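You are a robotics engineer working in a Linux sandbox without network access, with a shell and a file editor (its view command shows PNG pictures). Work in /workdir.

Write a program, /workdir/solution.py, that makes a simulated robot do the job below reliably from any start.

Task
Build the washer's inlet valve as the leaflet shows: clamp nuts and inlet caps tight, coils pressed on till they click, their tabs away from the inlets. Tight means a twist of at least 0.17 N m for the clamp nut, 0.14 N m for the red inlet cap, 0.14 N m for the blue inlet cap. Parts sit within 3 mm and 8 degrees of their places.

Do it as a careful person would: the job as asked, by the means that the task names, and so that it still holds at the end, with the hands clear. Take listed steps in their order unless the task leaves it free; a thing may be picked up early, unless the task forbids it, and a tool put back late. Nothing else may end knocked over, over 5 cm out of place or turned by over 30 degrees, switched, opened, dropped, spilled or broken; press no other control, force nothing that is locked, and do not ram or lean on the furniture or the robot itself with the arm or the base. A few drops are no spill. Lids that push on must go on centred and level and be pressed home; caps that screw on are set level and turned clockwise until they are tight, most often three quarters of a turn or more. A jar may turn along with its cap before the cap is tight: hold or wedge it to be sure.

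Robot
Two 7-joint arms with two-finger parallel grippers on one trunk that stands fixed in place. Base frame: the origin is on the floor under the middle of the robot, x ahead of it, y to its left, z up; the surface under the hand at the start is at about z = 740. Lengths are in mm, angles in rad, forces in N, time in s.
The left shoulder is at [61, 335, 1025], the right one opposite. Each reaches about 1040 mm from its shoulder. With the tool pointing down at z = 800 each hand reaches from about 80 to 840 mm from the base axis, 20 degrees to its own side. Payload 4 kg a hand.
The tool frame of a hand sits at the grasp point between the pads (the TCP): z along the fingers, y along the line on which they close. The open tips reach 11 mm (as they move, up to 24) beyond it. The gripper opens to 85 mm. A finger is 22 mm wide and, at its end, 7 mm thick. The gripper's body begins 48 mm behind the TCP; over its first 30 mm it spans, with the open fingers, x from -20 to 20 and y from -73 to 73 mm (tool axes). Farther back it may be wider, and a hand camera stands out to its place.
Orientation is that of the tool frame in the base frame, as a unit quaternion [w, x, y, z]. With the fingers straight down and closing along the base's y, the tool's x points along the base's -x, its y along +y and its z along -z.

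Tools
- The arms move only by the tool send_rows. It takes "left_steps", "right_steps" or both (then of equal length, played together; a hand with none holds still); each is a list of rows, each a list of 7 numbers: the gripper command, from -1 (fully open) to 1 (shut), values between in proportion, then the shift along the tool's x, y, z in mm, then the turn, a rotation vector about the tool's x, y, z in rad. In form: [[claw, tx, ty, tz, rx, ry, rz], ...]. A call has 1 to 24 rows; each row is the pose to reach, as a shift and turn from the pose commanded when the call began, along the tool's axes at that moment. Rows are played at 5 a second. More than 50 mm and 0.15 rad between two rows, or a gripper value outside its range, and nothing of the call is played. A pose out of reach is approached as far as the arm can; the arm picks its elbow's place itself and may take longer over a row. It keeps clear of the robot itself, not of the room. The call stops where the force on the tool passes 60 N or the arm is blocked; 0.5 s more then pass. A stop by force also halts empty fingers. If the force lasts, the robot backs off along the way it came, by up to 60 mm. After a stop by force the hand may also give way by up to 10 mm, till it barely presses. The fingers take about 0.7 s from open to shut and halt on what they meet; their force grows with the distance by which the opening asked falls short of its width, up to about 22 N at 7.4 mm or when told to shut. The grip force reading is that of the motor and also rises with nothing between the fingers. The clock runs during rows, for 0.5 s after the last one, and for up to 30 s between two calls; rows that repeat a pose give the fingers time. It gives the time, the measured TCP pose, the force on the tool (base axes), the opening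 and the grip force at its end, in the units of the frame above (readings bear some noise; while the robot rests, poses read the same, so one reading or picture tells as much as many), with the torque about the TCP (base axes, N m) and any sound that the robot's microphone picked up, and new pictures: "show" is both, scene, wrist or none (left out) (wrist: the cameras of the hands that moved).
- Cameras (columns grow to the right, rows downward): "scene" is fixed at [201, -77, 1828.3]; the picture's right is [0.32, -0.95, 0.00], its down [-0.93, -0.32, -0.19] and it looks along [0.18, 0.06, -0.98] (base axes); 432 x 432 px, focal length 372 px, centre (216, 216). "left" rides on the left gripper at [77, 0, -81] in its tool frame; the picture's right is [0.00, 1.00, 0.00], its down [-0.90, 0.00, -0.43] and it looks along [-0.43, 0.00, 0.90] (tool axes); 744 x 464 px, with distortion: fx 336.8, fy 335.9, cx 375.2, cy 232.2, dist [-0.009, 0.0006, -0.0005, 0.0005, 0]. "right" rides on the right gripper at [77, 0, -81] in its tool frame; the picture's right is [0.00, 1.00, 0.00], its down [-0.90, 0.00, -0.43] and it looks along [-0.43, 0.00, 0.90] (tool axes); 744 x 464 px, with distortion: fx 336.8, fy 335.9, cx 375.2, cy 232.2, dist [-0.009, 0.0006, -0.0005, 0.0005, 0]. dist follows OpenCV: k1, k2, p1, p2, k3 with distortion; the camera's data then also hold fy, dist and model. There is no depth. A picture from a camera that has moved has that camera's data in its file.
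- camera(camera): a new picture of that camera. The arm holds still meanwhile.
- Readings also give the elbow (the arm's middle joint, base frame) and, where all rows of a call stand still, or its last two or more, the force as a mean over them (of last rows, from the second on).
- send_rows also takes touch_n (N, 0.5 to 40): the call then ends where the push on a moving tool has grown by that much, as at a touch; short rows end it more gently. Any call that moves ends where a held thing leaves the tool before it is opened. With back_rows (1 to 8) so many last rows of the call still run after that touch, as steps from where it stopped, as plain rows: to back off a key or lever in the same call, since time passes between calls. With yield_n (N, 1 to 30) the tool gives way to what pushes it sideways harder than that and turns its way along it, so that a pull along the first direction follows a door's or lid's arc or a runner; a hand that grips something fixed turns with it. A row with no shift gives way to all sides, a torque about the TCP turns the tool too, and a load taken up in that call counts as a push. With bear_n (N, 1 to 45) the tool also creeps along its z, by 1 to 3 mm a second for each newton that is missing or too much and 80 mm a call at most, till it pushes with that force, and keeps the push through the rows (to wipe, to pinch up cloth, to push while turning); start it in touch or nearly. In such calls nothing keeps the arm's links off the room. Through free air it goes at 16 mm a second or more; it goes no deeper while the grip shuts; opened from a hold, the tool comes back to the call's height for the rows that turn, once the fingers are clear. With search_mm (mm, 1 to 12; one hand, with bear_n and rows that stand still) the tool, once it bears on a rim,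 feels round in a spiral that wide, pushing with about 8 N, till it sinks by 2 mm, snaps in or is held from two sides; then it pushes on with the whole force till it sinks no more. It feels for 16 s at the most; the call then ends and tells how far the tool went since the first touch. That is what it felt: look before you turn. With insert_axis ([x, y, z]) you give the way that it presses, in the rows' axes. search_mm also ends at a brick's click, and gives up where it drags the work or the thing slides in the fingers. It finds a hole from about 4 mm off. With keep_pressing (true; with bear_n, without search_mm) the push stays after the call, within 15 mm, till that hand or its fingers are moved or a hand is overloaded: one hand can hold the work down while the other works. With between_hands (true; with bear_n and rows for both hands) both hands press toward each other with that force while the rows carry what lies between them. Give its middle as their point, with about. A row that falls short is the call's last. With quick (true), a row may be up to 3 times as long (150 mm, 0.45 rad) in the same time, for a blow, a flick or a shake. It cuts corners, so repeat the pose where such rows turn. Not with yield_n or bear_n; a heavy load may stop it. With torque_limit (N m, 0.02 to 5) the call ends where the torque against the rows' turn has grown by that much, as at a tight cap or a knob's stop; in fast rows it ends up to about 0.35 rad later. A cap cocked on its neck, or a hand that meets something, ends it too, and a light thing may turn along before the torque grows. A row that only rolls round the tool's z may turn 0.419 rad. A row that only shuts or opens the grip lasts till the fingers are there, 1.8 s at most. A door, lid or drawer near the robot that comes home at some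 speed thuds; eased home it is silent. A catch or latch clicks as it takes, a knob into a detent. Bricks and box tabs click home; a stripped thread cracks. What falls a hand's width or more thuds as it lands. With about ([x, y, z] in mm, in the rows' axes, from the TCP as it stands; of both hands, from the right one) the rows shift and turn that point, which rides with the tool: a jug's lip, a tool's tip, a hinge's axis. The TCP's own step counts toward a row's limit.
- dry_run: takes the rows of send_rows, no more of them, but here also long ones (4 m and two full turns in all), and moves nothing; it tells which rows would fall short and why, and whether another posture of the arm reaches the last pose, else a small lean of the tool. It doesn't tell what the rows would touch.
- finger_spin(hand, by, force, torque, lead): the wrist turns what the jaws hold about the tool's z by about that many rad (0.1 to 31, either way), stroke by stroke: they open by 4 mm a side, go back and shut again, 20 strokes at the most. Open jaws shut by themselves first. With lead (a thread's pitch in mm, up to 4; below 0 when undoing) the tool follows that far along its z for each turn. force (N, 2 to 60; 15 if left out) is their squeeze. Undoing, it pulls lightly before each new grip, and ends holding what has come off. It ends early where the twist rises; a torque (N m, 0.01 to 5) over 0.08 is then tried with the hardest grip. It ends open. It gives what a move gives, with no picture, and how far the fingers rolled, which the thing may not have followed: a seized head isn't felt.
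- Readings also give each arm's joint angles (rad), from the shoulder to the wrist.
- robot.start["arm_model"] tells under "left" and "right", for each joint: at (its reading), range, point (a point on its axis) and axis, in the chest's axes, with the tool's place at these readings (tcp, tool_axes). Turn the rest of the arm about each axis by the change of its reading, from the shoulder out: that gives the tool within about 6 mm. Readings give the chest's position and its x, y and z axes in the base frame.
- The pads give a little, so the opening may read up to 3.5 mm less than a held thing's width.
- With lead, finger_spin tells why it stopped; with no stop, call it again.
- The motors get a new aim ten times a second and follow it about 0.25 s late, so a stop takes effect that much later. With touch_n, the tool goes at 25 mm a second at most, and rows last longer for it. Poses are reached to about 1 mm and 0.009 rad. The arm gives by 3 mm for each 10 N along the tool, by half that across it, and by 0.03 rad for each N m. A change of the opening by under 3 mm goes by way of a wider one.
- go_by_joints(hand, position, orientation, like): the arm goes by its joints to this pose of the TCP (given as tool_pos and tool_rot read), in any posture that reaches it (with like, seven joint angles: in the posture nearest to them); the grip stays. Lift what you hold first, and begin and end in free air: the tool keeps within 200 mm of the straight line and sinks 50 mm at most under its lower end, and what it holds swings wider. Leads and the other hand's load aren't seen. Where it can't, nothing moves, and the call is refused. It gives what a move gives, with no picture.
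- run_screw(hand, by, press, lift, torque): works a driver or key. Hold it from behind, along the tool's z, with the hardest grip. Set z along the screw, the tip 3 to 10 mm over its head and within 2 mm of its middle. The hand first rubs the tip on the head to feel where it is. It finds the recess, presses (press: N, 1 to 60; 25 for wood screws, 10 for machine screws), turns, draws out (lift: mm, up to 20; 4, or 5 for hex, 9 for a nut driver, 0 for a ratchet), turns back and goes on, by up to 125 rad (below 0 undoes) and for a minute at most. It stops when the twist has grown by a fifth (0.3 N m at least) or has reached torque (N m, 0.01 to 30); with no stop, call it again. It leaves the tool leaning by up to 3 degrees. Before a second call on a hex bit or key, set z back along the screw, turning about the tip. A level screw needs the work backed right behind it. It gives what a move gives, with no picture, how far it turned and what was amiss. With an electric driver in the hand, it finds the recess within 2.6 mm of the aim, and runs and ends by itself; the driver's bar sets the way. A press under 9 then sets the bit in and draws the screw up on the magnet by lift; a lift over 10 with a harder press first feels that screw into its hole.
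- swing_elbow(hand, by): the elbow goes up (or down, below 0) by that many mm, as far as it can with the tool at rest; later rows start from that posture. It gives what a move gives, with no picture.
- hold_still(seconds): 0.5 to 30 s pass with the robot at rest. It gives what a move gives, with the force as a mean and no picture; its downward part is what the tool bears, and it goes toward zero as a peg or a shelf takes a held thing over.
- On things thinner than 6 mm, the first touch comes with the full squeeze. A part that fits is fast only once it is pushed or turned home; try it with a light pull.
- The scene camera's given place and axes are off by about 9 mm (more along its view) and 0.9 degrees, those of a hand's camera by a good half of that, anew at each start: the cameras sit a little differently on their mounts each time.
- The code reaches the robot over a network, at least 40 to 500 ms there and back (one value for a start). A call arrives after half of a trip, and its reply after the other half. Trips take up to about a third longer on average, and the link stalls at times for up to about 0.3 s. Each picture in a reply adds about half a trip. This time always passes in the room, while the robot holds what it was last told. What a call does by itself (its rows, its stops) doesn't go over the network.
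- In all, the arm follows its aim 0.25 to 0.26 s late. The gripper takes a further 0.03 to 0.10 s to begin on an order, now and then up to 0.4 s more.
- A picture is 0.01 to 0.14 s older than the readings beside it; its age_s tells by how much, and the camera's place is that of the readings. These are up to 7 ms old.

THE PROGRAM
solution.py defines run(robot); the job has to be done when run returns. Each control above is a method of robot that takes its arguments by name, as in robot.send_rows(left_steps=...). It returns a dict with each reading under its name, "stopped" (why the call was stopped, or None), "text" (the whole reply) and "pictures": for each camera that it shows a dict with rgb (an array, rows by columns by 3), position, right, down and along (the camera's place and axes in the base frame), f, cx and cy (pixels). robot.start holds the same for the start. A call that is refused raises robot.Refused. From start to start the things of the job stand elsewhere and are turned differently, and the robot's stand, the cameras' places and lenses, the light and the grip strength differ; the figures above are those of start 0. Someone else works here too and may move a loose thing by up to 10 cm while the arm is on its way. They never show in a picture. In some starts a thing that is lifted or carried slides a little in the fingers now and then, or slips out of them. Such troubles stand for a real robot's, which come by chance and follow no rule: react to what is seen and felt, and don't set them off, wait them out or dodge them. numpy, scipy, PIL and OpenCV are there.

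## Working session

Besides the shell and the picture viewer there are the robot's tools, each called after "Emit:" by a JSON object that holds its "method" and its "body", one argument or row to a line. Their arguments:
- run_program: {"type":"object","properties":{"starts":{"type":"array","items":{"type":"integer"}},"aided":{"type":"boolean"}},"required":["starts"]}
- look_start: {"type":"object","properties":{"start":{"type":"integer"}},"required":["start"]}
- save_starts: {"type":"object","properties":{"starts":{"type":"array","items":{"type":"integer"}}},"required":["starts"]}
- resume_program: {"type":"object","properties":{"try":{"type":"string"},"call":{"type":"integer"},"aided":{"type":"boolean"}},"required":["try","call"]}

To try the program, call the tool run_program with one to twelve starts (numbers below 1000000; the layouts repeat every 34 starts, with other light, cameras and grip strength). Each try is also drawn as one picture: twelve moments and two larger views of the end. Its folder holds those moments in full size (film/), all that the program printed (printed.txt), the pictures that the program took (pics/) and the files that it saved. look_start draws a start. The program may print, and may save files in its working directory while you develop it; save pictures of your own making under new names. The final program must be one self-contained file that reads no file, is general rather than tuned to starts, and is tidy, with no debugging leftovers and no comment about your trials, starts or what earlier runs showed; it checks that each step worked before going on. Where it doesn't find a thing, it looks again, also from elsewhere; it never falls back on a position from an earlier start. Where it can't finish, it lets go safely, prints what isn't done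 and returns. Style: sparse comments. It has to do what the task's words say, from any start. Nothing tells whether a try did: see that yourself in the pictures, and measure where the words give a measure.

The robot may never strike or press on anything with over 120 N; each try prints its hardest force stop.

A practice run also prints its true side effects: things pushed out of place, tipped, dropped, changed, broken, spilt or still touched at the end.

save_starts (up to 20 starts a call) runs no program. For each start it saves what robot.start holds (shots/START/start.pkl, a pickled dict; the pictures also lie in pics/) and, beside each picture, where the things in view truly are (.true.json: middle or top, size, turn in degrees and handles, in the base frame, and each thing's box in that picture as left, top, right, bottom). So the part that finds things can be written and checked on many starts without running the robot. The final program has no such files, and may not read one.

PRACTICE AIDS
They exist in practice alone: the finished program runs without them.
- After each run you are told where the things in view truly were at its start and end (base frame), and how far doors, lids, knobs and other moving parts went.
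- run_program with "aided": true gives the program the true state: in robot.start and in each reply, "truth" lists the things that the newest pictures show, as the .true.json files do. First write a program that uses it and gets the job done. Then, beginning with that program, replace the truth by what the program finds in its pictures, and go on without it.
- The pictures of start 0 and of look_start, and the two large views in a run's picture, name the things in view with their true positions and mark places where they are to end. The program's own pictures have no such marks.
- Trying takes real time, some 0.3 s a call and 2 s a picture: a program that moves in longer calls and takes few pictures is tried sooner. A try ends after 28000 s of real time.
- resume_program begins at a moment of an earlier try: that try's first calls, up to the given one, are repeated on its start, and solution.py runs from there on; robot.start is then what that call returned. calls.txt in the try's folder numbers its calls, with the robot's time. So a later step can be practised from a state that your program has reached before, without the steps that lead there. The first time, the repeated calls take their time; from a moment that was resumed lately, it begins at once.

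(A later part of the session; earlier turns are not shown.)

```bash
cd /workdir && sed -n 620,1090p solution.py
```

```text
def study(view, leaflet):
    """Notes the ground in a view, and the light and colour cast that its bare stretches tell."""
    label = backdrop(view, [(BOARD, Pose()), (RINGS, Pose()), (VALVE, Pose()), (LEAFLET_RIM, leaflet)])
    excess = tones(cv2.resize(view.rgb, label.shape[::-1], interpolation=cv2.INTER_AREA))
    for material, own in GROUND_TONE.items():
        excess[label == material] -= np.float32(own)
    bare = np.float32(label >= MAT) + np.float32(1e-4)
    light = np.median(excess[bare >= bare.max()], 0)
    for sigma, spreads in ((40, (0.3, 0.06, 0.04)), (20, (0.15, 0.05, 0.03)), (10, (0.1, 0.04, 0.025))):
        weight = bare * (bell(excess, light, spreads) + 1e-6)
        light = smooth(excess, weight, sigma)
    for material in (MAT, TABLE):
        own = weight * (label == material)
        if own.sum() > 200:
            light[label == material] = smooth(excess, own, 8)[label == material]
    view.label, view.light = label, np.float16(light)
    view.slate = np.median((excess - light)[label == SLATE], 0) if (label == SLATE).any() else np.zeros(3)
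    return view


def covered(view, parts):
    """The view, with what known parts hide left out of its ground."""
    view = copy.copy(view)
    view.label = view.label.copy()
    for part in parts:
        for piece in part.kind.pieces:
            corners = cv2.convexHull(np.int32(np.rint(view.project(part.pose(piece)).clip(-4000, 4000) / 2)))
            cv2.fillConvexPoly(view.label, corners, COVERED)
            cv2.polylines(view.label, [corners], True, COVERED, 2)
    return view


def evidence(tone, label, slate, materials, scale):
    """For each material: 1 where a pixel looks like it, -1 where like the ground, 0 where neither or unknown."""
    bare = np.zeros(label.shape, np.float32)
    for material, own in GROUND_TONE.items():
        here = label == material
        bare[here] = (4 * bell(tone[here], own, (0.06, 0.035, 0.025)) +
                      0.7 * bell(tone[here], np.add(own, (-0.15, 0.01, 0)), (0.22, 0.05, 0.025)))
    bare[label == SLATE] = 3 * bell(tone[label == SLATE], slate - (0.1, 0, 0), (0.25, 0.07, 0.03))
    bare[label == SEAM] = 1.5 * bell(tone[label == SEAM], (0, 0.05, 0.04), (0.3, 0.25, 0.05))
    bare[label == FLOOR] = 1.3 * bell(tone[label == FLOOR], (-0.75, 0.12, 0.005), (0.6, 0.17, 0.03))

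    def shown(material):
        lightness = np.ascontiguousarray(tone[..., 0])
        if material == LID:
            slope = np.hypot(*np.gradient(blurred(lightness, scale))) * scale
            colour = np.max([shown(RED), shown(BLUE), 0.8 * shown(STEEL)], 0)
            return colour + 0.5 * colour.clip(0) * np.tanh((0.012 - slope) / 0.005)
        if material == GLINT:
            plain, glint = (label != COVERED) & (label != SEAM), 0
            for region in (np.float32(plain & side) + 1e-4 for side in (label == FLOOR, label != FLOOR)):
                around = blurred(lightness * region, 3 * scale) / blurred(region, 3 * scale)
                glint += blurred((lightness - around).clip(0) * region, scale)
            return np.tanh((glint * bell(tone[..., 1:], (-0.05, 0.01), (0.3, 0.08)) - 0.025) / 0.04) * plain
        light, light_spread, hue, saturation, *spreads = COLOURS[material]
        like = bell(tone @ np.float32(turn(X * np.radians(hue))), (light, saturation, 0), (light_spread, *spreads)) ** 0.7
        return ((like - bare) / (like + bare + 0.06)).clip(-0.4 if material == MIRROR else -1) * (label != COVERED)
    return np.array([shown(material) for material in materials])


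def ridges(tone, label, scale):
    """For six directions: how clear an edge runs that way."""
    tone = blurred(tone, 0.7)
    gx, gy = (cv2.Sobel(tone, -1, *order, scale=scale / 8) for order in ((1, 0), (0, 1)))
    maps = np.array([np.linalg.norm(gy * np.cos(a) - gx * np.sin(a), axis=2) for a in np.radians(np.arange(0, 180, 30))])
    usual = blurred(np.float32(maps.max(0)), 3 * scale)
    return np.tanh((maps - 0.5 * maps.max(0) - 0.4 * usual - 0.003) / (0.3 * usual + 0.01)).clip(-0.4) * (label != COVERED) * (label != SEAM)


# ---------------------------------------------------------------- finding parts

def clearance(points):
    """Signed distance to the table, the board and the valve's base."""
    distance = points[..., 2] - TABLE_Z
    for box in (BOARD[0], VALVE[0]):
        out = np.abs(points - (box.low + box.high) / 2) - (box.high - box.low) / 2
        distance = np.minimum(distance, np.linalg.norm(out.clip(0), axis=-1) + out.max(-1).clip(max=0))
    return distance

DISC = np.array([spot for spot in lattice(*[np.arange(-3, 4) / 5] * 2, [0]) if spot @ spot < 0.45])
ALL_TURNS = np.array([spin(137.508 * i) @ turn(Y * np.arccos(z)) for i, z in enumerate(np.linspace(1, -1, 400))])


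class Site:
    """What some views show about one spot, for trying poses of parts against."""

    def __init__(self, views, centre, radius=46.0, size=116):
        self.size = size
        ring = centre + radius / 3 * np.array([X, Y, -X, -Y, Z, 0 * Z])
        merit = [view.sees(ring).mean() ** 2 / np.linalg.norm(view.pose.p - centre) for view in views]
        self.views = [views[i] for i in np.argsort(merit)[::-1][:6] if merit[i] > max(0.3 * max(merit), 1 / 1500)]
        self.centre, self.cameras, self.maps, self.known = centre, [], [], []
        self.scale = self.size / 2 / radius
        grid = lattice(*[np.arange(self.size) - self.size / 2 + 0.5] * 2, [0])[:, [1, 0, 2]] / self.scale
        for view in self.views:
            R = along_axis(unit(centre - view.pose.p))
            uv = np.float32(view.project(centre + grid @ R.T)).reshape(self.size, self.size, 2)
            label = cv2.remap(view.label, uv / 2 - 0.25, None, cv2.INTER_NEAREST, borderValue=COVERED)
            tone = tones(sample(view.rgb, uv)) - sample(np.float32(view.light), uv / 2 - 0.25)
            maps = np.vstack([evidence(tone, label, view.slate, range(SLATE), self.scale), ridges(tone, label, self.scale)])
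            self.maps.append(np.float32([blurred(m, 0.8) for m in maps]))
            self.known.append(label != COVERED)
            self.cameras.append((Pose(view.pose.p, R), float(self.scale * np.linalg.norm(centre - view.pose.p))))

    def read(self, index, rows, centres, Rs):
        """What one view tells of sample rows at many poses, and where in it they fall."""
        camera, f = self.cameras[index]
        A = np.float32(np.swapaxes(Rs, 1, 2) @ camera.R)
        q = rows[..., :3] @ A + np.float32(camera.local(centres))[:, None]
        u, v = ((q[..., i] / q[..., 2] * f + self.size / 2).astype(np.int32).clip(0, self.size - 1) for i in (0, 1))
        layer, half = rows[..., 6].astype(np.int32), rows.shape[1] // 2
        t = rows[:, half:, 3:6] @ A
        layer[:, half:] = SLATE + (np.arctan2(t[..., 1], t[..., 0]) * (6 / np.pi) + 6.5).astype(np.int32) % 6
        return (self.maps[index].take((layer * self.size + v) * self.size + u) * rows[..., 7]).sum(1), (v, u)

    def scores(self, kind, centres, Rs):
        total = 0
        for index, (camera, _) in enumerate(self.cameras):
            eye = unit(np.einsum('pi,pij->pj', camera.p - centres, Rs))
            step = 6 if kind.turned else 15
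            polar = step * np.rint(np.degrees(np.arccos(eye[:, 2].clip(-1, 1))) / step)
            azimuth = 0 if kind.turned else 30 * np.rint(np.degrees(np.arctan2(eye[:, 1], eye[:, 0])) / 30) % 360
            sides, which = np.unique(polar * 360 + azimuth, return_inverse=True)
            rows = np.array([kind.look(*divmod(side, 360)) for side in sides])[which]
            total += self.read(index, rows, centres, along_axis(Rs[:, :, 2], camera.p - centres) if kind.turned else Rs)[0]
        return total

    def polish(self, kind, centre, R, spread):
        def poses(x):
            return centre + x[:, :3], R @ Rotation.from_rotvec(np.radians(x[:, 3:])).as_matrix()
        x, score = climb(lambda x: grounded(kind, self.scores(kind, *poses(x)), *poses(x)), np.zeros(6), spread, 5, 48)
        return score, *(a[0] for a in poses(x[None]))

    def judge(self, kind, pose, reaches=(3, 2)):
        """The part at about this pose, fitted to its edges and scored closely."""
        pose = refine(kind, pose, self.views, reaches)[0]
        # A long edge looks much like a lying plunger, but goes on beyond its ends.
        shifts = (0, 26, -26) if kind is PLUNGER and abs(pose.axis[2]) < 0.6 else (0,)
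        place, total, shown, whole = (pose(kind.middle + np.outer(shifts, Z)), np.array([pose.R for _ in shifts])), 0, 20, 20
        for index, view in enumerate(self.views):
            rows = np.tile(kind.samples(pose.local(view.pose.p), 400, 400), (len(shifts), 1, 1))
            score, pixels = self.read(index, rows, *place)
            total, shown, whole = total + score, shown + self.known[index][pixels][0] @ rows[0, :, 7], whole + rows[0, :, 7].sum()
        total = grounded(kind, total - total[1:].max(initial=0), *place)[0]
        return Part(kind, pose, total / len(self.views), total / shown, shown / whole)

    def search(self, kind):
        """The part of this kind that fits best here."""
        axes = [(0, 0), (180, 0)] + [(tilt, yaw) for tilt in (25, 50, 75, 90, 107, 140) for yaw in range(0, 360, 30)]
        turns = np.array([spin(yaw) @ turn(Y * np.radians(tilt)) for tilt, yaw in axes])
        lift = -((kind.hull - kind.middle) @ turns[:, 2].T).min(0)
        spots = self.centre + DISC * kind.radius
        spots[:, 2] = ground(spots)
        spots = np.vstack([spots, spots[spots[:, 2] > spots[:, 2].min()] * [1, 1, 0] + spots[:, 2].min() * Z])
        rough = np.array([self.scores(kind.body, spots + h * Z, np.tile(R, (len(spots), 1, 1))) for R, h in zip(turns, lift)])
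        spread = np.array([2, 2, 2.5, 8, 8, 0])
        found = [self.polish(kind.body, spots[rough[i].argmax()] + lift[i] * Z, turns[i], spread)
                 for i in sorted({0, *distinct(turns, rough.max(1), 3)})]
        centre = max(found, key=lambda f: f[0])[1]
        rough = self.scores(kind.body, np.tile(centre, (len(ALL_TURNS), 1)), ALL_TURNS)
        found += [self.polish(kind.body, centre, ALL_TURNS[i], spread * 0.7) for i in distinct(ALL_TURNS, rough, 4)]
        scores, centres, turns = map(np.array, zip(*found))
        best = max((self.judge(kind.body, centred(kind, centres[i], turns[i])) for i in {0, *distinct(turns, scores, 3, 12)}),
                   key=lambda part: part.score)
        parts = [best] if kind.turned else []
        for flip in (DOWN,) if kind.turned else (DOWN, np.eye(3)):
            rolls = np.array([best.pose.R @ flip @ spin(roll) for roll in range(0, 1 if kind.turned else 360, 10)])
            R = rolls[self.scores(kind, np.tile(best.centre, (len(rolls), 1)), rolls).argmax()]
            parts.append(self.judge(kind, centred(kind, *self.polish(kind, best.centre, R, spread / 3)[1:])))
        parts.sort(key=lambda part: -part.score)
        parts[0].lead = parts[0].score - parts[1].score
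        return parts[0]


def distinct(turns, scores, count, apart=35):
    chosen = []
    for i in np.argsort(-scores):
        if len(chosen) < count and all(angle(turns[i, :, 2], turns[j, :, 2]) > apart for j in chosen):
            chosen.append(i)
    return chosen


def centred(kind, centre, R):
    return Pose(centre - R @ kind.middle, R)


def settled(part):
    """The part, put squarely on the ground if it is nearly so and has nothing to lean on."""
    kind, R = part.kind, part.pose.R
    if kind is PLUNGER and R[2, 2] < 0:
        R = R @ DOWN
    tilt, level = angle(R[:, 2], Z), np.ptp(ground(part.pose(kind.hull))) == 0
    upright, flat = tilt < (12 if level else 4), kind is PLUNGER and tilt > (70 if level else 80)
    if upright or flat:
        R = spin(heading(R[:, 0])) if upright else along_axis(unit(R[:, 2] * [1, 1, 0]), Z)
    part.pose = centred(kind, part.centre, R)
    gap = part.pose(kind.hull)[:, 2].min() - ground(part.centre)
    if upright and abs(gap) < 3 or flat and abs(gap) < 5:
        part.pose = part.pose.moved(-gap * Z)
    part.centre = part.pose(kind.middle)
    return part


def grounded(kind, scores, centres, Rs):
    """Scores, less a share for parts that hover over the ground or sink into it."""
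    gap = clearance(centres[:, None] + (kind.hull - kind.middle) @ np.swapaxes(Rs, 1, 2)).min(1)
    return scores - np.abs(scores) * 0.03 * (np.abs(gap) - 1).clip(0, 15)


def votes(views, spots, colours):
    """For each colour: how well the views agree that something of it is at each spot."""
    total, count = np.zeros((len(colours),) + spots.shape[:-1], np.float32), np.zeros(spots.shape[:-1], np.float32)
    for view in views:
        tone = tones(cv2.resize(view.rgb, view.label.shape[::-1], interpolation=cv2.INTER_AREA)) - view.light
        uv = np.float32(view.project(spots) / 2 - 0.25)
        weight = np.float32(220 / np.linalg.norm(spots - view.pose.p, axis=-1)) ** 2
        count += weight * sample(np.float32(view.label != COVERED), uv)
        for layer, image in zip(total, evidence(tone, view.label, view.slate, colours, 0.7)):
            layer += weight * sample(blurred(np.float32(image), 0.8), uv)
    return dict(zip(colours, (total - 0.3) / (count + 0.5)))


def refine(kind, pose, views, reaches, screens=(), pivot=None, firmness=None):
    """Fits a part's edges to those in the views by moving it about a pivot. Also gives the share that fits."""
    views, share = [view for view in views if view.sees(pose(kind.skin)).mean() > 0.1], 0.0
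    firmness = np.array(firmness or (1, 1, 1, 0.1, 0.1, 1e6 if kind.turned else 0.1))
    for reach in reaches if views else ():
        edges = [Edges(view, kind.solids, pose, reach, 1 + kind.radius / 30, screens) for view in views]
        about = pivot or pose @ Pose(kind.middle)
        own = about.inverse() @ pose

        def misses(x):
            return np.concatenate([e.misses(about.nudged(x) @ own) for e in edges])
        weights = np.concatenate([e.weight for e in edges])
        x = least_squares(misses, np.zeros(6), weights, reach / 3, firmness)
        pose, share = about.nudged(x) @ own, weights @ np.exp(-0.5 * misses(x) ** 2) / sum(e.worth.sum() for e in edges)
    return pose, share


def tab_turn(view, pose):
    """By how many degrees a coil's brass spades are turned from where this pose has them; None if they do not show."""
    aside, y, x, z = lattice((-1.6, 0, 1.6), (-4.35, 4.35), np.arange(20, 27), np.arange(15, 21)).T
    yaws = np.arange(-45, 45.1, 0.5)
    tone = np.log(sample(view.rgb, view.project(pose(placed(np.c_[x, y + aside, z], np.outer(yaws, Z), 0)))) + np.float32(12))
    yellow = (tone[..., :2].min(-1) - tone[..., 2]).clip(0).reshape(len(yaws), 3, 2, -1).mean(-1)
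    each = yellow[:, 1] - (yellow[:, 0] + yellow[:, 2]) / 2
    score = each.mean(1) + each.min(1)
    best = yaws[score.argmax()]
    return best if score.max() > 1.8 * score[np.abs(yaws - best) > 7].max() + 0.02 else None


def in_hand(views, kind, held):
    """The pose of a part between the pads, given where it was: it may have slid, tipped or been caught off centre."""
    def fit(start, free, doubt):
        pose, share = refine(kind, start, views, (4, 2), pivot=Pose(start(kind.middle)),
                             firmness=[0.3 if i in free else 1e6 for i in range(6)])
        return pose, share - doubt - 0.008 * np.linalg.norm(pose(kind.middle) - middle)
    views = [copy.copy(view).place(Pose(), view.tool.inverse() @ view.pose) for view in views]
    middle = held(kind.middle)
    if kind is PLATE:
        return max((fit(held.moved(z * Z), (0, 2, 4), 0) for z in (0, 3)), key=lambda f: f[1])
    tipped = [fit(centred(kind, middle + z * Z, turn(Y * np.radians(tilt)) @ held.R), (2, 4), 0.12)
              for z in (0, 4) for tilt in (-18, -8, 8, 18)]
    pose, share = max([fit(held.moved(z * Z), [2], 0) for z in range(-4, max(11, int(2 * kind.middle[2]) - 16), 2)]
                      + [fit(held.moved(x * X), [0], 0.1) for x in (-6, -3, 3, 6)]
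                      + [f for f in tipped if angle(f[0].axis, held.axis) > 5], key=lambda f: f[1])
    # Along the line of sight the picture tells little: all but a clear slide downward is likelier a shift sideways.
    slide, sight = (pose(kind.middle) - middle)[2], middle - CAMERA.p
    if slide < 2.1 and angle(pose.axis, held.axis) < 5:
        pose = pose.moved(-sight / sight[2] * slide)
        pose = pose.moved(-np.clip(0.35 * (pose(kind.middle) - middle), -0.5, 0.5))
    return pose, share


def plate_at(views, spots, vote):
    """The plate, from the largest patch of steel."""
    count, labels, stats, _ = cv2.connectedComponentsWithStats(cv2.morphologyEx(
        np.uint8(vote > 0.1), cv2.MORPH_CLOSE, np.ones((5, 5), np.uint8)))
    if count < 2:
        return []
    patch = spots[labels == 1 + stats[1:, cv2.CC_STAT_AREA].argmax()]
    centre = patch.mean(0)
    R = along_axis(Z, np.cross(np.linalg.eigh(np.cov((patch - centre).T * [[1], [1], [0]] + 1e-3 * np.eye(3, len(patch))))[1][:, 2], Z))
    site = Site(views, centre, 150, 208)
    found = [site.polish(PLATE, centre * [1, 1, 0] + z * Z, R @ turn(Y * np.radians(tilt)), (5, 8, 4, 1.5, 8, 2))
             for tilt, z in ((0, 6), (0, -6), (18, 1), (-18, 1), (180, 6))]
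    _, centre, R = site.polish(PLATE, *max(found, key=lambda f: f[0])[1:], (1.5, 2, 2, 0.5, 4, 0.6))
    return [site.judge(PLATE, centred(PLATE, centre, R), (4, 3, 2))]


def locate(views, wanted, known, letdowns):
    """The best few parts of each wanted kind (kind: count) that the views show, but for the known ones.

    What has let the hand down at a spot may be no part at all, and counts for less each time.
    """
    def merit(part):
        return part.score * 0.7 ** sum(other.kind is part.kind and np.linalg.norm(other.centre - part.centre) < 22 for other in letdowns)
    spots = lattice(np.arange(-235, 240, 2.5), np.arange(-480, 438, 2.5), [0]).reshape(190, -1, 3)
    spots[..., 2] = ground(spots)
    layers = np.float32([spots + height * Z for height in (5, 12, 24)])
    found, fresh = [], list(known)
    for stage in ([PLATE], KINDS[1:7], KINDS[7:10], [PLUNGER]):
        views = [covered(view, fresh) for view in views]
        kinds, fresh, guesses = [kind for kind in stage if wanted.get(kind)], [], []
        vote = votes(views, layers, list({kind.colour for kind in kinds})) if kinds else {}
        for kind in kinds:
            best = vote[kind.colour].max(0)
            if kind is PLATE:
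                guesses += plate_at(views, spots, best)
                continue
            best = blurred(best, 0.5 if kind is PLUNGER else 2)
            peaks = np.flatnonzero((best == cv2.dilate(best, np.ones((9, 9), np.uint8))) & (best > (-0.3 if kind is PLUNGER else -0.15)))
            count = wanted[kind] + (6 if kind is PLUNGER else 3) + sum(other.kind is kind for other in letdowns)
            for peak in peaks[np.argsort(-best.flat[peaks])][:count]:
                site = Site(views, spots.reshape(-1, 3)[peak] + kind.middle)
                if site.views:
                    part = site.search(kind)
                    # Steel on the grey table has a faint outline, but a clear glint.
                    glint = max(0, best.flat[peak] - 0.28) if kind is PLUNGER else 0
                    part.score, part.fit = part.score + 300 * glint, part.fit + 0.6 * glint
                    guesses.append(part)
        for part in sorted(guesses, key=merit, reverse=True):
            if (part.fit > (0.05 if part.kind is PLUNGER else 0.12) and level_ground(part.centre + (3 if part.kind in COILS else -3) * X) == TABLE
                    and sum(other.kind is part.kind for other in fresh) < wanted[part.kind]
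                    and all(np.linalg.norm(other.centre - part.centre) > 18 for other in fresh)):
                fresh.append(part)
        found += fresh
    return found


# ---------------------------------------------------------------- arms

UPPER_ARM, FOREARM, WRIST = 420.9, 314.4, 309.4


def facing(yaw, pitch=0.0):
    """Tool axes: fingers down, camera on the robot's side at yaw 0; pitch lowers the camera."""
    return spin(yaw) @ turn(-Y * np.radians(pitch)) @ DOWN


def lean_and_yaw(R):
    lean = unit(np.array([R[1, 2], -R[0, 2], 0])) * np.arccos(np.clip(-R[2, 2], -1, 1))
    return lean, heading(-(turn(-lean) @ R)[:, 0])


class Arm:
    """One arm. Its poses are told in self.frame, which becomes the valve's once that is found."""

    def __init__(self, robot, name):
        self.robot, self.name = robot, name
        self.side = 1 if name == 'left' else -1
        chest = Pose(robot.start['chest position'], np.array(robot.start['chest axes']).T)
        self.shoulder = self.shoulder_in_base = chest(robot.start['arm_model'][name]['point'][1])
        self.frame, self.mount, self.sightings = Pose(), CAMERA, []
        self.opening, self.heard, self.denied, self.first_views = 85.0, '', [], []
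        self.note(robot.start)

    def note(self, reply):
        def read(key):
            return np.array(reply[f'{self.name}_{key}'], float)
        self.reading = Pose(read('tool_pos'), Rotation.from_quat(np.roll(read('tool_rot'), -1)).as_matrix())
        self.pose = self.frame.inverse() @ self.reading
        self.force, self.gap, self.joints = read('contact_force'), float(read('finger_gap')), read('joint angles')
        self.heard += str(reply.get('heard') or '')
        return reply

    def reframe(self, change):
        self.frame, self.pose = self.frame @ change, change.inverse() @ self.pose
        self.shoulder = self.frame.local(self.shoulder_in_base)

    def situate(self, view):
        """The camera's given place is steadier than the tool's reading, but is offset in the base's and the tool's axes."""
        pairs, tool = self.sightings[:17], view.given @ CAMERA.inverse()
        offsets = np.linalg.lstsq(np.vstack([np.c_[np.eye(3), seen.R] for seen, _ in pairs] + [0.15 * np.eye(6)]),
                                  np.concatenate([seen.p - read.p for seen, read in pairs] + [np.zeros(6)]), rcond=None)[0]
        tool = tool.moved(-offsets[:3] - tool.R @ offsets[3:])
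        return view.place(self.frame.inverse() @ tool, self.mount, 16 if self.mount is CAMERA else 3)

    def look(self, picture=None):
        view = View(picture or self.robot.camera(camera=self.name)['pictures'][self.name], self.gap)
        self.sightings.append((view.given @ CAMERA.inverse(), self.reading))
        self.pose = self.situate(view).tool
        return view

    def posture(self, pose):
        """Joint angles that give this pose with the elbow up, or None beyond the arm's length."""
        wrist = pose.p - WRIST * pose.axis - self.shoulder
        span = np.linalg.norm(wrist)
        if not 262 < span < UPPER_ARM + FOREARM - 8:
            return None
        lift = np.arccos(wrist[2] / span) - np.arccos((UPPER_ARM ** 2 + span ** 2 - FOREARM ** 2) / (2 * UPPER_ARM * span))
        bend = np.arccos((span ** 2 - UPPER_ARM ** 2 - FOREARM ** 2) / (2 * UPPER_ARM * FOREARM))
        R = (spin(heading(wrist)) @ turn(Y * (lift + bend))).T @ pose.R
        k = 1 if R[0, 2] >= 0 else -1
        return np.array([-self.side * np.radians(heading(self.frame.R @ wrist)), lift, 0, bend,
                         self.side * np.arctan2(k * R[1, 2], k * R[0, 2]), k * np.arccos(np.clip(R[2, 2], -1, 1)),
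                         self.side * np.arctan2(k * R[2, 1], -k * R[2, 0]) % (2 * np.pi) - np.pi])

    def bearing(self, pose):
        return heading(pose.p - WRIST * pose.axis - self.shoulder)

    def roll(self, pose):
        """Where the pose lies in the wrist's one turn, 0 to 360 degrees."""
        return self.side * (lean_and_yaw(pose.R)[1] - self.bearing(pose)) % 360

    def reaches(self, pose):
        """Whether a pose lies within the joints' ranges, clear of the trunk, and far from those that were denied."""
        joints, wrist = self.posture(pose), self.frame(pose.p - WRIST * pose.axis)
        return (joints is not None and abs(joints[5]) < 1.95 and abs(joints[0]) < 1.6 and 12 < self.roll(pose) < 348
                and wrist[0] > 112 and np.hypot(*(wrist - self.shoulder_in_base * [1, -1, 1])[:2]) > 160
                and not any(np.hypot(*(pose.p - other.p)[:2]) < 40 and (pose.R * other.R).sum() > 2.96 for other in self.denied))

    def effort(self, pose):
        """A cost that grows toward the limits of the joints and toward a straight wrist."""
        joints = self.posture(pose)
        return (max(0, abs(joints[5]) - 1.5) * 6 + max(0, 0.45 - abs(joints[5])) * 12 + max(0, 0.8 - joints[3]) * 5
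                + max(0, joints[3] - 2.2) * 6 + abs(joints[4]) + max(0, abs(self.roll(pose) - 180) - 130) / 20)

    def path(self, start, goal, step=45.0, swing=0.135):
        ends = [np.r_[e.p, lean_and_yaw(e.R)[0], np.radians(self.bearing(e) + self.side * self.roll(e))]
                for e in (start, goal)]
        if abs(ends[1][6] - ends[0][6]) > 6:
            ends[1][6] -= 2 * np.pi * np.sign(ends[1][6] - ends[0][6])
        change = ends[1] - ends[0]
        count = max(np.linalg.norm(change[:3]) / step, (np.linalg.norm(change[3:6]) + abs(change[6])) / swing, 1)
        return [Pose(x[:3], turn(x[3:6]) @ turn(Z * x[6]) @ DOWN)
                for x in np.linspace(*ends, int(np.ceil(count)) + 1)[1:]]

    def rows(self, start, poses):
        rows, last = [], np.zeros(3)
        for pose in poses:
            vector = turn_between(start.R, pose.R)
            last = min(vector, vector - 2 * np.pi * unit(vector), key=lambda v: np.linalg.norm(v - last))
            rows.append([1 - 2 * float(self.opening) / 85, *start.local(pose.p).tolist(), *last.tolist()])
        return {f'{self.name}_steps': rows}

    def can_play(self, poses):
        few = poses[::-(len(poses) // 20 + 1)][::-1]
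        try:
            return 'fall short' not in self.robot.dry_run(**self.rows(self.pose, few))['text']
        except self.robot.Refused:
            return False

    def play(self, poses, **options):
        start, reply = self.pose, None
        for i in range(0, len(poses), 22):
            reply = self.note(self.robot.send_rows(**self.rows(start, poses[i:i + 22]), **options))
            if reply['stopped']:
                break
            start = poses[i:i + 22][-1]
        return reply

    def go(self, goal, step=45.0, **options):
        return self.play(self.path(self.pose, goal, step), **options)

    def settle(self, goal):
        for _ in range(3):
            if np.linalg.norm(goal.p - self.pose.p) > 0.3 or np.linalg.norm(turn_between(goal.R, self.pose.R)) > 0.005:
                self.go(goal, 10, touch_n=6)

    def grip(self, opening):
        self.opening = np.clip(opening, 0, 85)
        return self.play([self.pose])

    def twist(self, by, lead, **options):
        reply = self.note(self.robot.finger_spin(hand=self.name, by=by, lead=lead, **options))
        self.opening = min(self.gap, 85)
        return abs(float(reply.get('fingers rolled') or 0)), reply['stopped'] or ''
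```

```bash
cd /workdir && sed -n 1090,1560p solution.py
```

```text
        return abs(float(reply.get('fingers rolled') or 0)), reply['stopped'] or ''

    def winding(self):
        """How far the joints have strayed from the plain posture."""
        like = self.posture(self.pose)
        return 0 if like is None or abs(like[5]) < 0.4 else np.abs(like - self.joints)[:6].max()

    def straighten(self):
        """Brings the elbow up and unwinds the joints, the tool ending where it is."""
        if self.winding() > 0.6:
            rotation = np.roll(Rotation.from_matrix(self.reading.R).as_quat(), 1)
            with contextlib.suppress(self.robot.Refused):
                self.note(self.robot.go_by_joints(hand=self.name, position=self.reading.p.tolist(),
                                                  orientation=rotation.tolist(), like=self.posture(self.pose).tolist()))


# ---------------------------------------------------------------- keeping clear

CELL, CORNER, CELLS = 2.0, np.array([-340.0, -620.0]), (410, 620)
LOOSE_TOP = 46.0


def crate(xs, ys, zs, step):
    """Points on the faces of a box."""
    axes = [np.linspace(*ends, int((ends[1] - ends[0]) / step) + 2) for ends in (xs, ys, zs)]
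    points = lattice(*axes)
    return points[((points == points[0]) | (points == points[-1])).any(1)]


@functools.lru_cache(64)
def hand_points(narrow, wide):
    """Points on the fingers while they close from one gap to the other, and on the rest of the hand."""
    y, tip = wide / 2, tip_reach(narrow)
    fingers = np.vstack([crate((-11, 11), (narrow / 2, y + 7), (tip - 12, tip), 4),
                         crate((-11, 11), (y + 2, y + 13), (tip - 38, tip - 6), 6)])
    links = np.vstack([crate((-20, 20), (y, y + 31), (tip - 52, tip - 38), 12), crate((-20, 20), (0, 73), (-90, -62), 14)])
    barrel = np.array([(r * np.cos(a), r * np.sin(a), z) for a in np.radians(np.arange(0, 360, 24))
                       for r, z in ((25, -50), (38, -100), (40, -130), (46, -170), (46, -220), (50, -270), (55, -330))])
    rest = [links, links * [1, -1, 1], barrel, crate((-54, -30), (-19, 19), (-122, -82), 14),
            crate((66, 101), (-14, 14), (-115, -78), 14), crate((38, 78), (-46, 46), (-172, -150), 20)]
    return np.vstack([fingers, fingers * [1, -1, 1]]), np.vstack(rest)


def cells(points):
    index = np.clip(np.rint((points[..., :2] - CORNER) / CELL).astype(int), 0, np.array(CELLS) - 1)
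    return index[..., 0], index[..., 1]


def stamp(heights, solids, pose, radius):
    """Raises a height map to the top of some solids."""
    low, high = cells(pose.p - radius), cells(pose.p + radius)
    window = heights[low[0]:high[0] + 1, low[1]:high[1] + 1]
    spots = CORNER + CELL * lattice(np.arange(low[0], high[0] + 1), np.arange(low[1], high[1] + 1))
    eye = pose.p + 3e4 * Z
    rays = unit(np.c_[spots, np.zeros(len(spots))] - eye)
    depth = np.concatenate([cast(solids, pose.local(eye), rays[i:i + 8000] @ pose.R)[0] for i in range(0, len(rays), 8000)])
    np.maximum(window, (eye[2] + depth * rays[:, 2]).reshape(window.shape), out=window)


def fixed_heights(leaflet):
    heights = np.full(CELLS, TABLE_Z, np.float32)
    stamp(heights, BOARD + RINGS, Pose(), 360)
    stamp(heights, VALVE, Pose(), 125)
    if leaflet:
        stamp(heights, LEAFLET, leaflet, 340)
    else:
        heights[:] = np.maximum(heights, (1.73 * (CORNER[0] + CELL * np.arange(CELLS[0]) - 130))[:, None].clip(max=260))
    return heights


class Room:
    """How high things stand around the valve, widened by several margins."""

    def __init__(self, heights):
        self.maps = {margin: cv2.dilate(heights, cv2.getStructuringElement(cv2.MORPH_ELLIPSE, (margin + 1,) * 2))
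                     for margin in (0, 2, 4, 8)}
        self.maps[16] = np.maximum(cv2.dilate(heights, np.ones((17, 17), np.uint8)), LOOSE_TOP)
        self.bare = CELL * cv2.distanceTransform(np.uint8(np.abs(heights) < 0.5), cv2.DIST_L2, 3)

    def above(self, points, margin):
        return (points[..., 2] - self.maps[margin][cells(points)]).min()

    def spare(self, pose, narrow, wide):
        """The widest margin that the hand keeps at a pose; below 0 if it would touch something."""
        fingers, rest = (pose(points) for points in hand_points(round(narrow), round(wide)))
        if self.above(rest, 4) < 4:
            return -1
        for margin in (8, 4, 2, 0):
            if self.above(fingers, margin) > 0.6:
                return min(margin, 8 if self.above(rest, 8) > 10 else 2)
        return -1

    def headroom(self, pose, gap, load=()):
        """The height of the hand and its load over all that may stand beneath."""
        fingers, rest = hand_points(round(gap), round(gap))
        return self.above(pose(np.vstack([fingers[::5], rest, *load])), 16)

    def route(self, arm, goal, load=()):
        """Poses that lead up, across and down to the goal, or None."""
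        gap = min(max(arm.opening, arm.gap), 85)
        start = arm.pose
        ends = [end.moved(Z * max(0, 14 - self.headroom(end, gap, load))) for end in (start, goal)]
        for draw, lift in ((0, 0), (0, 25), (0, 50), (60, 30), (0, 90), (120, 60), (-80, 60), (-160, 120), (60, 160)):
            stops = [ends[0], ends[1]]
            if lift:
                direct = arm.path(*ends, step=20)
                stops[1:1] = [pose.moved(lift * Z + draw * unit((arm.shoulder - pose.p) * [1, 1, 0]))
                              for pose in (direct[len(direct) // 5], direct[len(direct) * 4 // 5])]
            legs = list(zip(stops, stops[1:]))
            checks = [pose for leg in legs for pose in arm.path(*leg, step=20)]
            if all(self.headroom(pose, gap, load) > 10 for pose in checks) and all(
                    arm.posture(pose) is not None for pose in checks):
                poses = [pose for leg in legs for pose in arm.path(*leg)]
                if ends[0].p[2] > start.p[2]:
                    poses = arm.path(start, ends[0], 20) + [ends[0]] + poses
                if ends[1].p[2] > goal.p[2]:
                    poses += [ends[1]] * 2 + arm.path(ends[1], goal, 15)
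                if arm.can_play(poses):
                    return poses
        return None


# ---------------------------------------------------------------- planning

MOST_LEAN = 64
PAD_SPOTS = lattice(np.arange(-15, 15.1, 1.5), [0], np.arange(-24, 10, 1.5))


class Move:
    """A way to take a part: tool is the TCP's pose, held the part's pose in the hand, and width the part's there.

    rest is the tilt at which it is to be set down on the mat, or None if it goes straight to its seat.
    """

    def __init__(self, arm, part, tool, held, width, opening, rest=None):
        self.arm, self.part, self.tool, self.width, self.opening, self.rest = arm, part, tool, width, opening, rest
        self.held, self.taken, self.early = held, held, 0.0


def way_up(tool):
    """The steepest direction in which the open fingers slide off what is between them."""
    return unit(Z - tool.R[2, 1] * tool.R[:, 1])


def breadth(kind, held):
    return 2 * np.abs(held(kind.hull)[:, 1]).max()


def clear_opening(arm, room, kind, tool, held, width):
    """The opening with which the hand best gets to a pose, and a cost for how tight that is."""
    if not (arm.reaches(tool) and arm.reaches(tool.moved(80 * way_up(tool)))):
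        return 0, np.inf
    passing = held(kind.skin) - np.arange(0, 50, 7)[:, None, None] * (way_up(tool) @ tool.R)
    passing = passing[(np.abs(passing[..., 0]) < 14) & (passing[..., 2] < tip_reach(width) + 2.5)]
    options = [(0, np.inf)]
    for extra in (14, 10, 7, 4):
        opening = min(85, 2 * np.abs(passing[:, 1]).max(initial=width / 2) + extra)
        margin = min(room.spare(tool.moved(h * way_up(tool)), width, opening) for h in (0, 20))
        if margin >= 0:
            options.append((opening, 1.5 * max(0, 5 - margin) + 40 / extra))
        if margin >= 4:
            break
    return min(options, key=lambda option: option[1])


def seat_tools(arm, room, seat, held, width, doubtful=False):
    """(cost, pose) for each pose of the tool that puts the held part on its seat, best first; doubtful ones if asked."""
    options = []
    for yaw in range(0, 360, 15 if seat.kind.turned else 180 if seat.kind is PLATE else 360):
        tool = seat.pose @ Pose(R=spin(yaw)) @ held.inverse()
        sure = arm.reaches(tool) and arm.reaches(tool.moved(60 * Z))
        if sure or doubtful:
            margin = room.spare(tool.moved(Z), width, width + 6)
            options.append((abs(arm.roll(tool) - 180) / 45 - min(margin, 4) + 20 * (margin < 0) + 15 * (not sure), tool))
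    return sorted(options, key=lambda option: option[0])


def strain(arm, tool):
    """A cost for working far across the body, and for changing the hand's place or turn."""
    return (max(0, -arm.side * tool.p[1]) / 40 + min(np.linalg.norm(tool.p - arm.pose.p), 300) / 300
            + min(np.linalg.norm(turn_between(arm.pose.R, tool.R)), 0.5) * 2)


def top_holds(kind):
    """(cost, pose of the tool in the part's frame) for each hold from above. A coil's tab faces the camera."""
    radius, _, top = kind.bands[0]
    if kind is PLATE:
        holds = [(yaw, shift, abs(shift) / 4) for yaw in (90, 270) for shift in (0, 12, -12, 24, -24)]
    elif kind.turned:
        holds = [(yaw, 0, 0) for yaw in range(0, 360, 15)]
    else:
        holds = [(180 + skew, 0, abs(skew) / 4) for skew in (0, 8, -8, 16, -16, 24, -24)]
    return [(cost + rise, Pose((0, shift, kind.tips + rise + tip_reach(2 * radius)), facing(yaw)))
            for rise in (0, 2.5, 5, 6.5) if kind.tips + rise < top - 3.3 for yaw, shift, cost in holds]


def takers(arms, room, seat):
    """The arms that can put a part on this seat."""
    return [arm for arm in arms if seat_tools(arm, room, seat, top_holds(seat.kind)[0][1].inverse(), 0)]


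def direct_move(arms, room, part, seat):
    """The best hold from above with which an upright part can go straight to its seat."""
    kind, width, options = part.kind, 2 * part.kind.bands[0][0], []
    for arm in takers(arms, room, seat) if angle(part.pose.axis, Z) < (25 if kind is PLATE else 1) else ():
        for cost, hold in top_holds(kind):
            tool = part.pose @ hold
            if arm.reaches(tool):
                options.append((cost + strain(arm, tool) + arm.effort(tool), arm, tool, hold.inverse()))
    best, move = np.inf, None
    for cost, arm, tool, held in sorted(options, key=lambda option: option[0]):
        if cost < best:
            opening, tightness = clear_opening(arm, room, kind, tool, held, width)
            if cost + tightness < best and (kind.turned or any(
                    option[0] < 10 for option in seat_tools(arm, room, seat, held, width))):
                best, move = cost + tightness, Move(arm, part, tool, held, width, opening)
    return move


def viewpoints(arm, room, target, distances):
    """Poses from which the arm's camera looks straight at a spot."""
    poses = [Pose(target, facing(yaw, pitch)) @ Pose(-CAMERA.p - distance * CAMERA.axis)
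             for distance in distances for yaw in range(0, 360, 30) for pitch in (-25, -5, 15, 28)]
    return [pose for pose in poses if arm.reaches(pose) and arm.effort(pose) < 4 and room.headroom(pose, 85) > 14]


def pad_places(kind, R):
    """Rows (place of the TCP, width, cost) of the holds that the pads can take with tool axes R, in the part's frame."""
    rows, skin = [], kind.skin @ R
    for radius, low, high in kind.bands:
        tip, heights = tip_reach(2 * radius), np.linspace(low, high, 24)
        line = heights[:, None] * R[2]
        places = line.mean(0) - PAD_SPOTS - tip * Z
        q = line - places[:, None]
        on_pad = (np.abs(q[..., 0]) < 11) & (q[..., 2] < tip)
        overlap = on_pad.mean(1) * (high - low)
        off_middle = np.abs(on_pad @ heights / np.maximum(on_pad.sum(1), 1) - kind.middle[2])
        q = skin[np.abs(skin[:, 1]) > radius + 0.3] - places[:, None]
        good = (overlap > 4.4) & ~((np.abs(q[..., 0]) < 13) & (q[..., 2] < tip + 2)).any(1)
        cost = 40 / np.clip(overlap, 1, 14) + off_middle / 6 + np.abs(PAD_SPOTS[:, 0]) / 20
        rows.append(np.c_[places @ R.T, np.full(len(places), 2 * radius), cost][good])
    return np.vstack(rows)


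def resting(kind, held, tilt):
    """The tool's pose that rests the held part at this tilt on level ground, its middle over the origin."""
    pitch = np.degrees(np.arctan2(held.axis[0], -held.axis[2]))
    pitch = min(((pitch + sign * tilt + 180) % 360 - 180 for sign in (1, -1)), key=abs)
    R = facing(0, -pitch)
    return Pose(-(R @ held(kind.middle)) * [1, 1, 0] - (held(kind.hull) @ R[2]).min() * Z, R)


def rests(room, move, takers):
    """Poses of the tool that set the held part down on bare mat within reach of a taker, best first."""
    arm, kind, held = move.arm, move.part.kind, move.held
    spots = lattice(np.arange(-170, 81, 15), np.arange(-330, 331, 15), [0])
    free = room.bare[cells(spots)]
    span = np.min([np.linalg.norm((spots - taker.shoulder)[:, :2], axis=1) for taker in takers], 0)
    cost = np.linalg.norm(spots - move.part.centre, axis=1) / 12 - np.minimum(free, 55) + (span - 600).clip(0) / 3
    tool = resting(kind, held, move.rest or 0)
    for spot in [spots[i] for i in np.argsort(cost) if free[i] > min(kind.radius, 22) + 10 and span[i] < 690][:80]:
        tools = [pose for pose in (Pose(spot, spin(yaw)) @ tool for yaw in range(0, 360, 30)) if arm.reaches(pose)]
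        for pose in sorted(tools, key=arm.effort):
            if (room.above((pose @ held)(kind.skin), 8) > -1 and arm.reaches(pose.moved(80 * Z))
                    and room.spare(pose.moved(3 * Z), move.width, min(85, breadth(kind, held) + 10)) >= 4):
                yield pose


def side_holds(room, kind, pose, tilt):
    """(cost, pose of the tool in the part's frame, width) for each hold that keeps off the ground now and at this tilt."""
    level = heading(pose.R[2]) if angle(pose.axis, Z) > 1 else 0
    for yaw, pitch in lattice(level + np.arange(0, 360, 11.25), np.arange(-180, 180, 7.5)):
        R = facing(yaw, pitch)
        world = pose.R @ R
        down = resting(kind, Pose(R=R.T), tilt)
        leans = np.array([angle(world[:, 2], -Z), angle(down.axis, -Z)])
        if leans.max() > MOST_LEAN or abs(world[2, 1]) > 0.6:
            continue
        rows = pad_places(kind, R)
        y, tip = rows[:, 3:4] / 2, tip_reach(rows[:, 3:4])
        ends = lattice((-11, 0, 11), (-1, 1), (0, 7, 14))
        corners = np.stack(np.broadcast_arrays(ends[:, 0], ends[:, 1] * (y + ends[:, 2]), tip), -1) @ R.T + rows[:, None, :3]
        points = pose(corners)
        good = ((points[..., 2] - room.maps[2][cells(points)]).min(1) > 1.0) & (down(corners @ R)[..., 2].min(1) > 2.0)
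        if good.any():
            *place, width, cost = rows[good][rows[good, 4].argmin()]
            cost += ((leans / 35) ** 2).sum() + 8 * abs(world[2, 1])
            if tilt and kind in COILS:  # A tab that lies sideways is in the way of the next hold.
                rise = 90 - angle(down.R @ R[0], Z)
                cost += 0.8 * min(abs(rise + 28), max(0, 65 - rise))
            yield cost, Pose(place, R), width


def side_moves(arms, room, part, tilt):
    """Moves, best first, that take a part as it lies and let it be set down at a tilt."""
    kind, moves = part.kind, []
    ends = [part.pose] + [centred(kind, part.centre, part.pose.R @ DOWN)] * (kind is PLUNGER and not tilt)
    for pose in ends:
        for (cost, hold, width), arm in itertools.product(side_holds(room, kind, pose, tilt), arms):
            tool = pose @ hold
            opening, tightness = clear_opening(arm, room, kind, tool, hold.inverse(), width)
            if opening:
                moves.append((cost + tightness + strain(arm, tool) + arm.effort(tool),
                              Move(arm, part, tool, hold.inverse(), width, opening, tilt)))
    return [move for _, move in sorted(moves, key=lambda option: option[0])]


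def good_rests(arms, room, move, seat):
    """Where to set the part down so that it can go on from there: to its seat, or from its side to its foot."""
    kind = move.part.kind
    for tool in itertools.islice(rests(room, move, seat and not move.rest and takers(arms, room, seat) or arms), 120):
        part = Part(kind, tool @ move.held)
        if move.rest:
            ahead = [Pose(part.centre + 8 * Z, facing(heading(part.pose.axis) + 180, kind.lying / 2 + more)) for more in (-12, 10)]
            good = any(all(arm.reaches(pose) and arm.effort(pose) < 2.5 and room.spare(pose, 10, 50) >= 4
                           for pose in (pose @ Pose(-22 * Z, spin(flip)) for pose in ahead))
                       for arm in arms for flip in (0, 180)) and side_moves(arms, room, part, 0)
        else:
            good = not seat or direct_move(arms, room, part, seat)
        if good:
            yield tool


def best_move(arms, room, part, seat=None):
    """The next move that brings a part nearer to its seat; with no seat, one that gets it out of the way."""
    move = seat and direct_move(arms, room, part, seat)
    for tilt in () if move else (0, part.kind.lying):
        for option in side_moves(arms, room, part, tilt)[:10]:
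            if next(good_rests(arms, room, option, seat), None):
                return option
    return move


def best_drag(arms, room, part):
    """How the shut fingertips, pressed on its top, can draw a part out of a corner: (arm, pose of the tool, shift) or None."""
    kind, tops = part.kind, np.full(CELLS, -np.inf, np.float32)
    stamp(tops, kind.solids, part.pose, 2 * kind.radius)
    crest = CORNER + CELL * np.argwhere(tops > tops.max() - 0.8)
    crest = np.c_[crest[[0, len(crest) // 2, -1]], np.full(3, tops.max())]
    core = part.pose(np.outer((0.3, 1, 1.7), kind.middle))
    free = (room.maps[0] < part.pose(kind.hull)[:, 2].min() + 3) & (level_ground(
        CORNER + CELL * lattice(*map(np.arange, CELLS))).reshape(CELLS) == TABLE)
    space = CELL * cv2.distanceTransform(np.uint8(free), cv2.DIST_L2, 3)
    ways = sorted((spin(yaw)[:, 0] for yaw in range(0, 360, 15)),
                  key=lambda way: -sum(space[cells(core + far * way)].min() for far in (4, 8, 14, 20)))
    offsets, leans = lattice((-7, 0, 7), (-4, 0, 4), [0]), 0.2 * np.array([0 * X, X, -X, Y, -Y])
    for way in ways[:6]:
        options = []
        for spot, yaw, lean, offset in itertools.product(crest, range(0, 360, 30), leans, offsets):
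            tool = Pose(spot, facing(yaw) @ turn(lean)) @ Pose(offset - tip_reach(0) * Z)
            margin = min(room.spare(tool.moved(far * way - Z), 0, 0) for far in (0, 13, 26))
            cost = tool.R @ offset @ way / 4 + np.linalg.norm((spot - part.centre)[:2]) / 8 + 8 * np.linalg.norm(lean) - min(margin, 4)
            options += [(cost + arm.effort(tool) + strain(arm, tool), arm, tool) for arm in arms if margin >= 0 and arm.reaches(tool)]
        if options:
            return *min(options, key=lambda option: option[0])[1:], 26 * way
    return None


def best_end_hold(arms, room, part):
    """How a plunger that lies along a wall can be laid in the open by its ends: (arm, poses of the tool) or None."""
    if part.kind is not PLUNGER or abs(part.pose.axis[2]) > 0.2:
        return None
    options = []
    for side, offset, arm in itertools.product((90, -90), np.arange(-9, 9.1, 1.5), arms):
        tool = Pose(part.centre, facing(heading(part.pose.axis) + side)) @ Pose((offset, 0, 2.5 - tip_reach(24)))
        margin = room.spare(tool, 24, 34)
        if margin >= 0 and arm.reaches(tool) and arm.reaches(tool.moved(80 * Z)):
            options.append((abs(offset) / 3 - 2 * min(margin, 4) + arm.effort(tool) + strain(arm, tool), arm, tool))
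    shifts = lattice(*[np.arange(-120, 121, 10)] * 2, [4 - part.centre[2]])
    free = np.minimum(room.bare[cells(part.centre + shifts)], 45)
    shifts = [shifts[i] for i in np.argsort(np.linalg.norm(shifts, axis=1) / 8 - free) if free[i] > 25][:60]
    for (_, arm, tool), shift in itertools.product(sorted(options, key=lambda option: option[0])[:4], shifts):
        across = [tool.moved((shift[2] + 22) * Z + k * shift * [1, 1, 0]) for k in np.linspace(0, 1, 14)]
        if all(arm.reaches(pose) and room.spare(pose, 0, 34) >= 2 for pose in across + [tool.moved(shift)]):
            return arm, [tool, *across, tool.moved(shift)]
    return None


# ---------------------------------------------------------------- the work place

MAT_HEIGHT = 752.0


class Bench:
    """The two arms, what they know of the table, and how they get about and look at it."""

    def __init__(self, robot):
        self.robot, self.arms = robot, [Arm(robot, name) for name in ('left', 'right')]
        self.loose, self.fitted, self.bumps, self.letdowns, self.surveys = [], [], [], [], 0
        self.leaflet, self.fixed = None, fixed_heights(None)

    def todo(self):
        return [seat for seat in SEATS if seat not in self.fitted]

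    def others(self, *parts):
        return [other for other in self.loose + self.fitted if other not in parts]

    def room(self, *without):
        heights = self.fixed.copy()
        for part in self.others(*without):
            stamp(heights, part.kind.solids, part.pose, part.kind.radius + part.kind.middle[2] + 2)
        for spot in self.bumps:
            stamp(heights, [Box((-25, 25), (-25, 25), (0, 30), WHITE)], Pose(spot), 30)
        return Room(heights)

    def park(self, arm):
        goal = Pose(arm.frame.local([340, arm.side * 470, 1060]), facing(arm.side * 90))
        if np.linalg.norm(arm.pose.p - goal.p) > 25:
            route = self.room().route(arm, goal)
            if not route:
                arm.go(arm.pose.moved(Z * max(0, 200 - arm.pose.p[2])), 20)
            arm.play(route or arm.path(arm.pose, goal))
        arm.straighten()

    def travel(self, arm, goals, load=()):
        """Takes an arm to the first of some poses that it finds a way to, and gives that one."""
        self.park(self.arms[arm is self.arms[0]])
        if arm.winding() > 1.1 and not load:
            self.park(arm)
        room = self.room()
        for goal in itertools.islice(goals, 12):
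            route = room.route(arm, goal, load)
            if route:
                stop = arm.play(route)['stopped']
                if stop or np.linalg.norm(arm.pose.p - goal.p) > 20:
                    raise Setback(stop or 'the arm fell short')
                return goal
            arm.denied.append(goal)
        raise Setback('the arm found no way there')

    def look_from(self, arm, goals):
        self.travel(arm, goals)
        return study(arm.look(), self.leaflet)

    def find_valve(self):
        """Finds the valve roughly and parks the arms. Gives each arm's last wide view."""
        views = [arm.look(self.robot.start['pictures'][arm.name]) for arm in self.arms]
        for x, y, pitch in ((440, 170, 5), (520, 230, 0), (400, 130, 12), (None,) * 3):
            frame, score = find_valve(views, MAT_HEIGHT)
            if score > 0.25:
                break
            if x is None:
                raise Setback('the valve is not to be seen')
            for arm in self.arms:
                arm.go(Pose((x, arm.side * y, 1060), facing(0, pitch)))
            views = [arm.look() for arm in self.arms]
        for arm in self.arms:
            arm.reframe(frame)
            arm.go(Pose(arm.frame.local([340, arm.side * 470, 1060]), facing(arm.side * 90)))
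            arm.straighten()
        return views

    def calibrate(self, arm):
        """Looks at the valve from four sides, to learn where exactly it stands and how the camera sits."""
        views = arm.first_views
        for distance in (215, 245, 200):
            poses = viewpoints(arm, self.room(), 25 * Z, [distance])
            for roll, pitch in ((50, -5), (130, 15), (220, -5), (300, 15)):
                self.travel(arm, sorted(poses, key=lambda pose: abs(arm.roll(pose) - roll) + abs(
                    np.degrees(np.arcsin(-pose.R[2, 0])) - pitch)))
                views.append(arm.look())
            change, mount, fit = calibrate([arm.situate(view) for view in views], arm.mount, True)
            if fit > 0.45:
                arm.reframe(change)
                arm.mount = mount
                return
        raise Setback('the valve does not look as it should')

    def sharpen(self, arm, views):
        """Corrects the calibration with views from all over the table."""
        change, mount, fit = calibrate([arm.situate(view) for view in arm.first_views + views], arm.mount, False)
```

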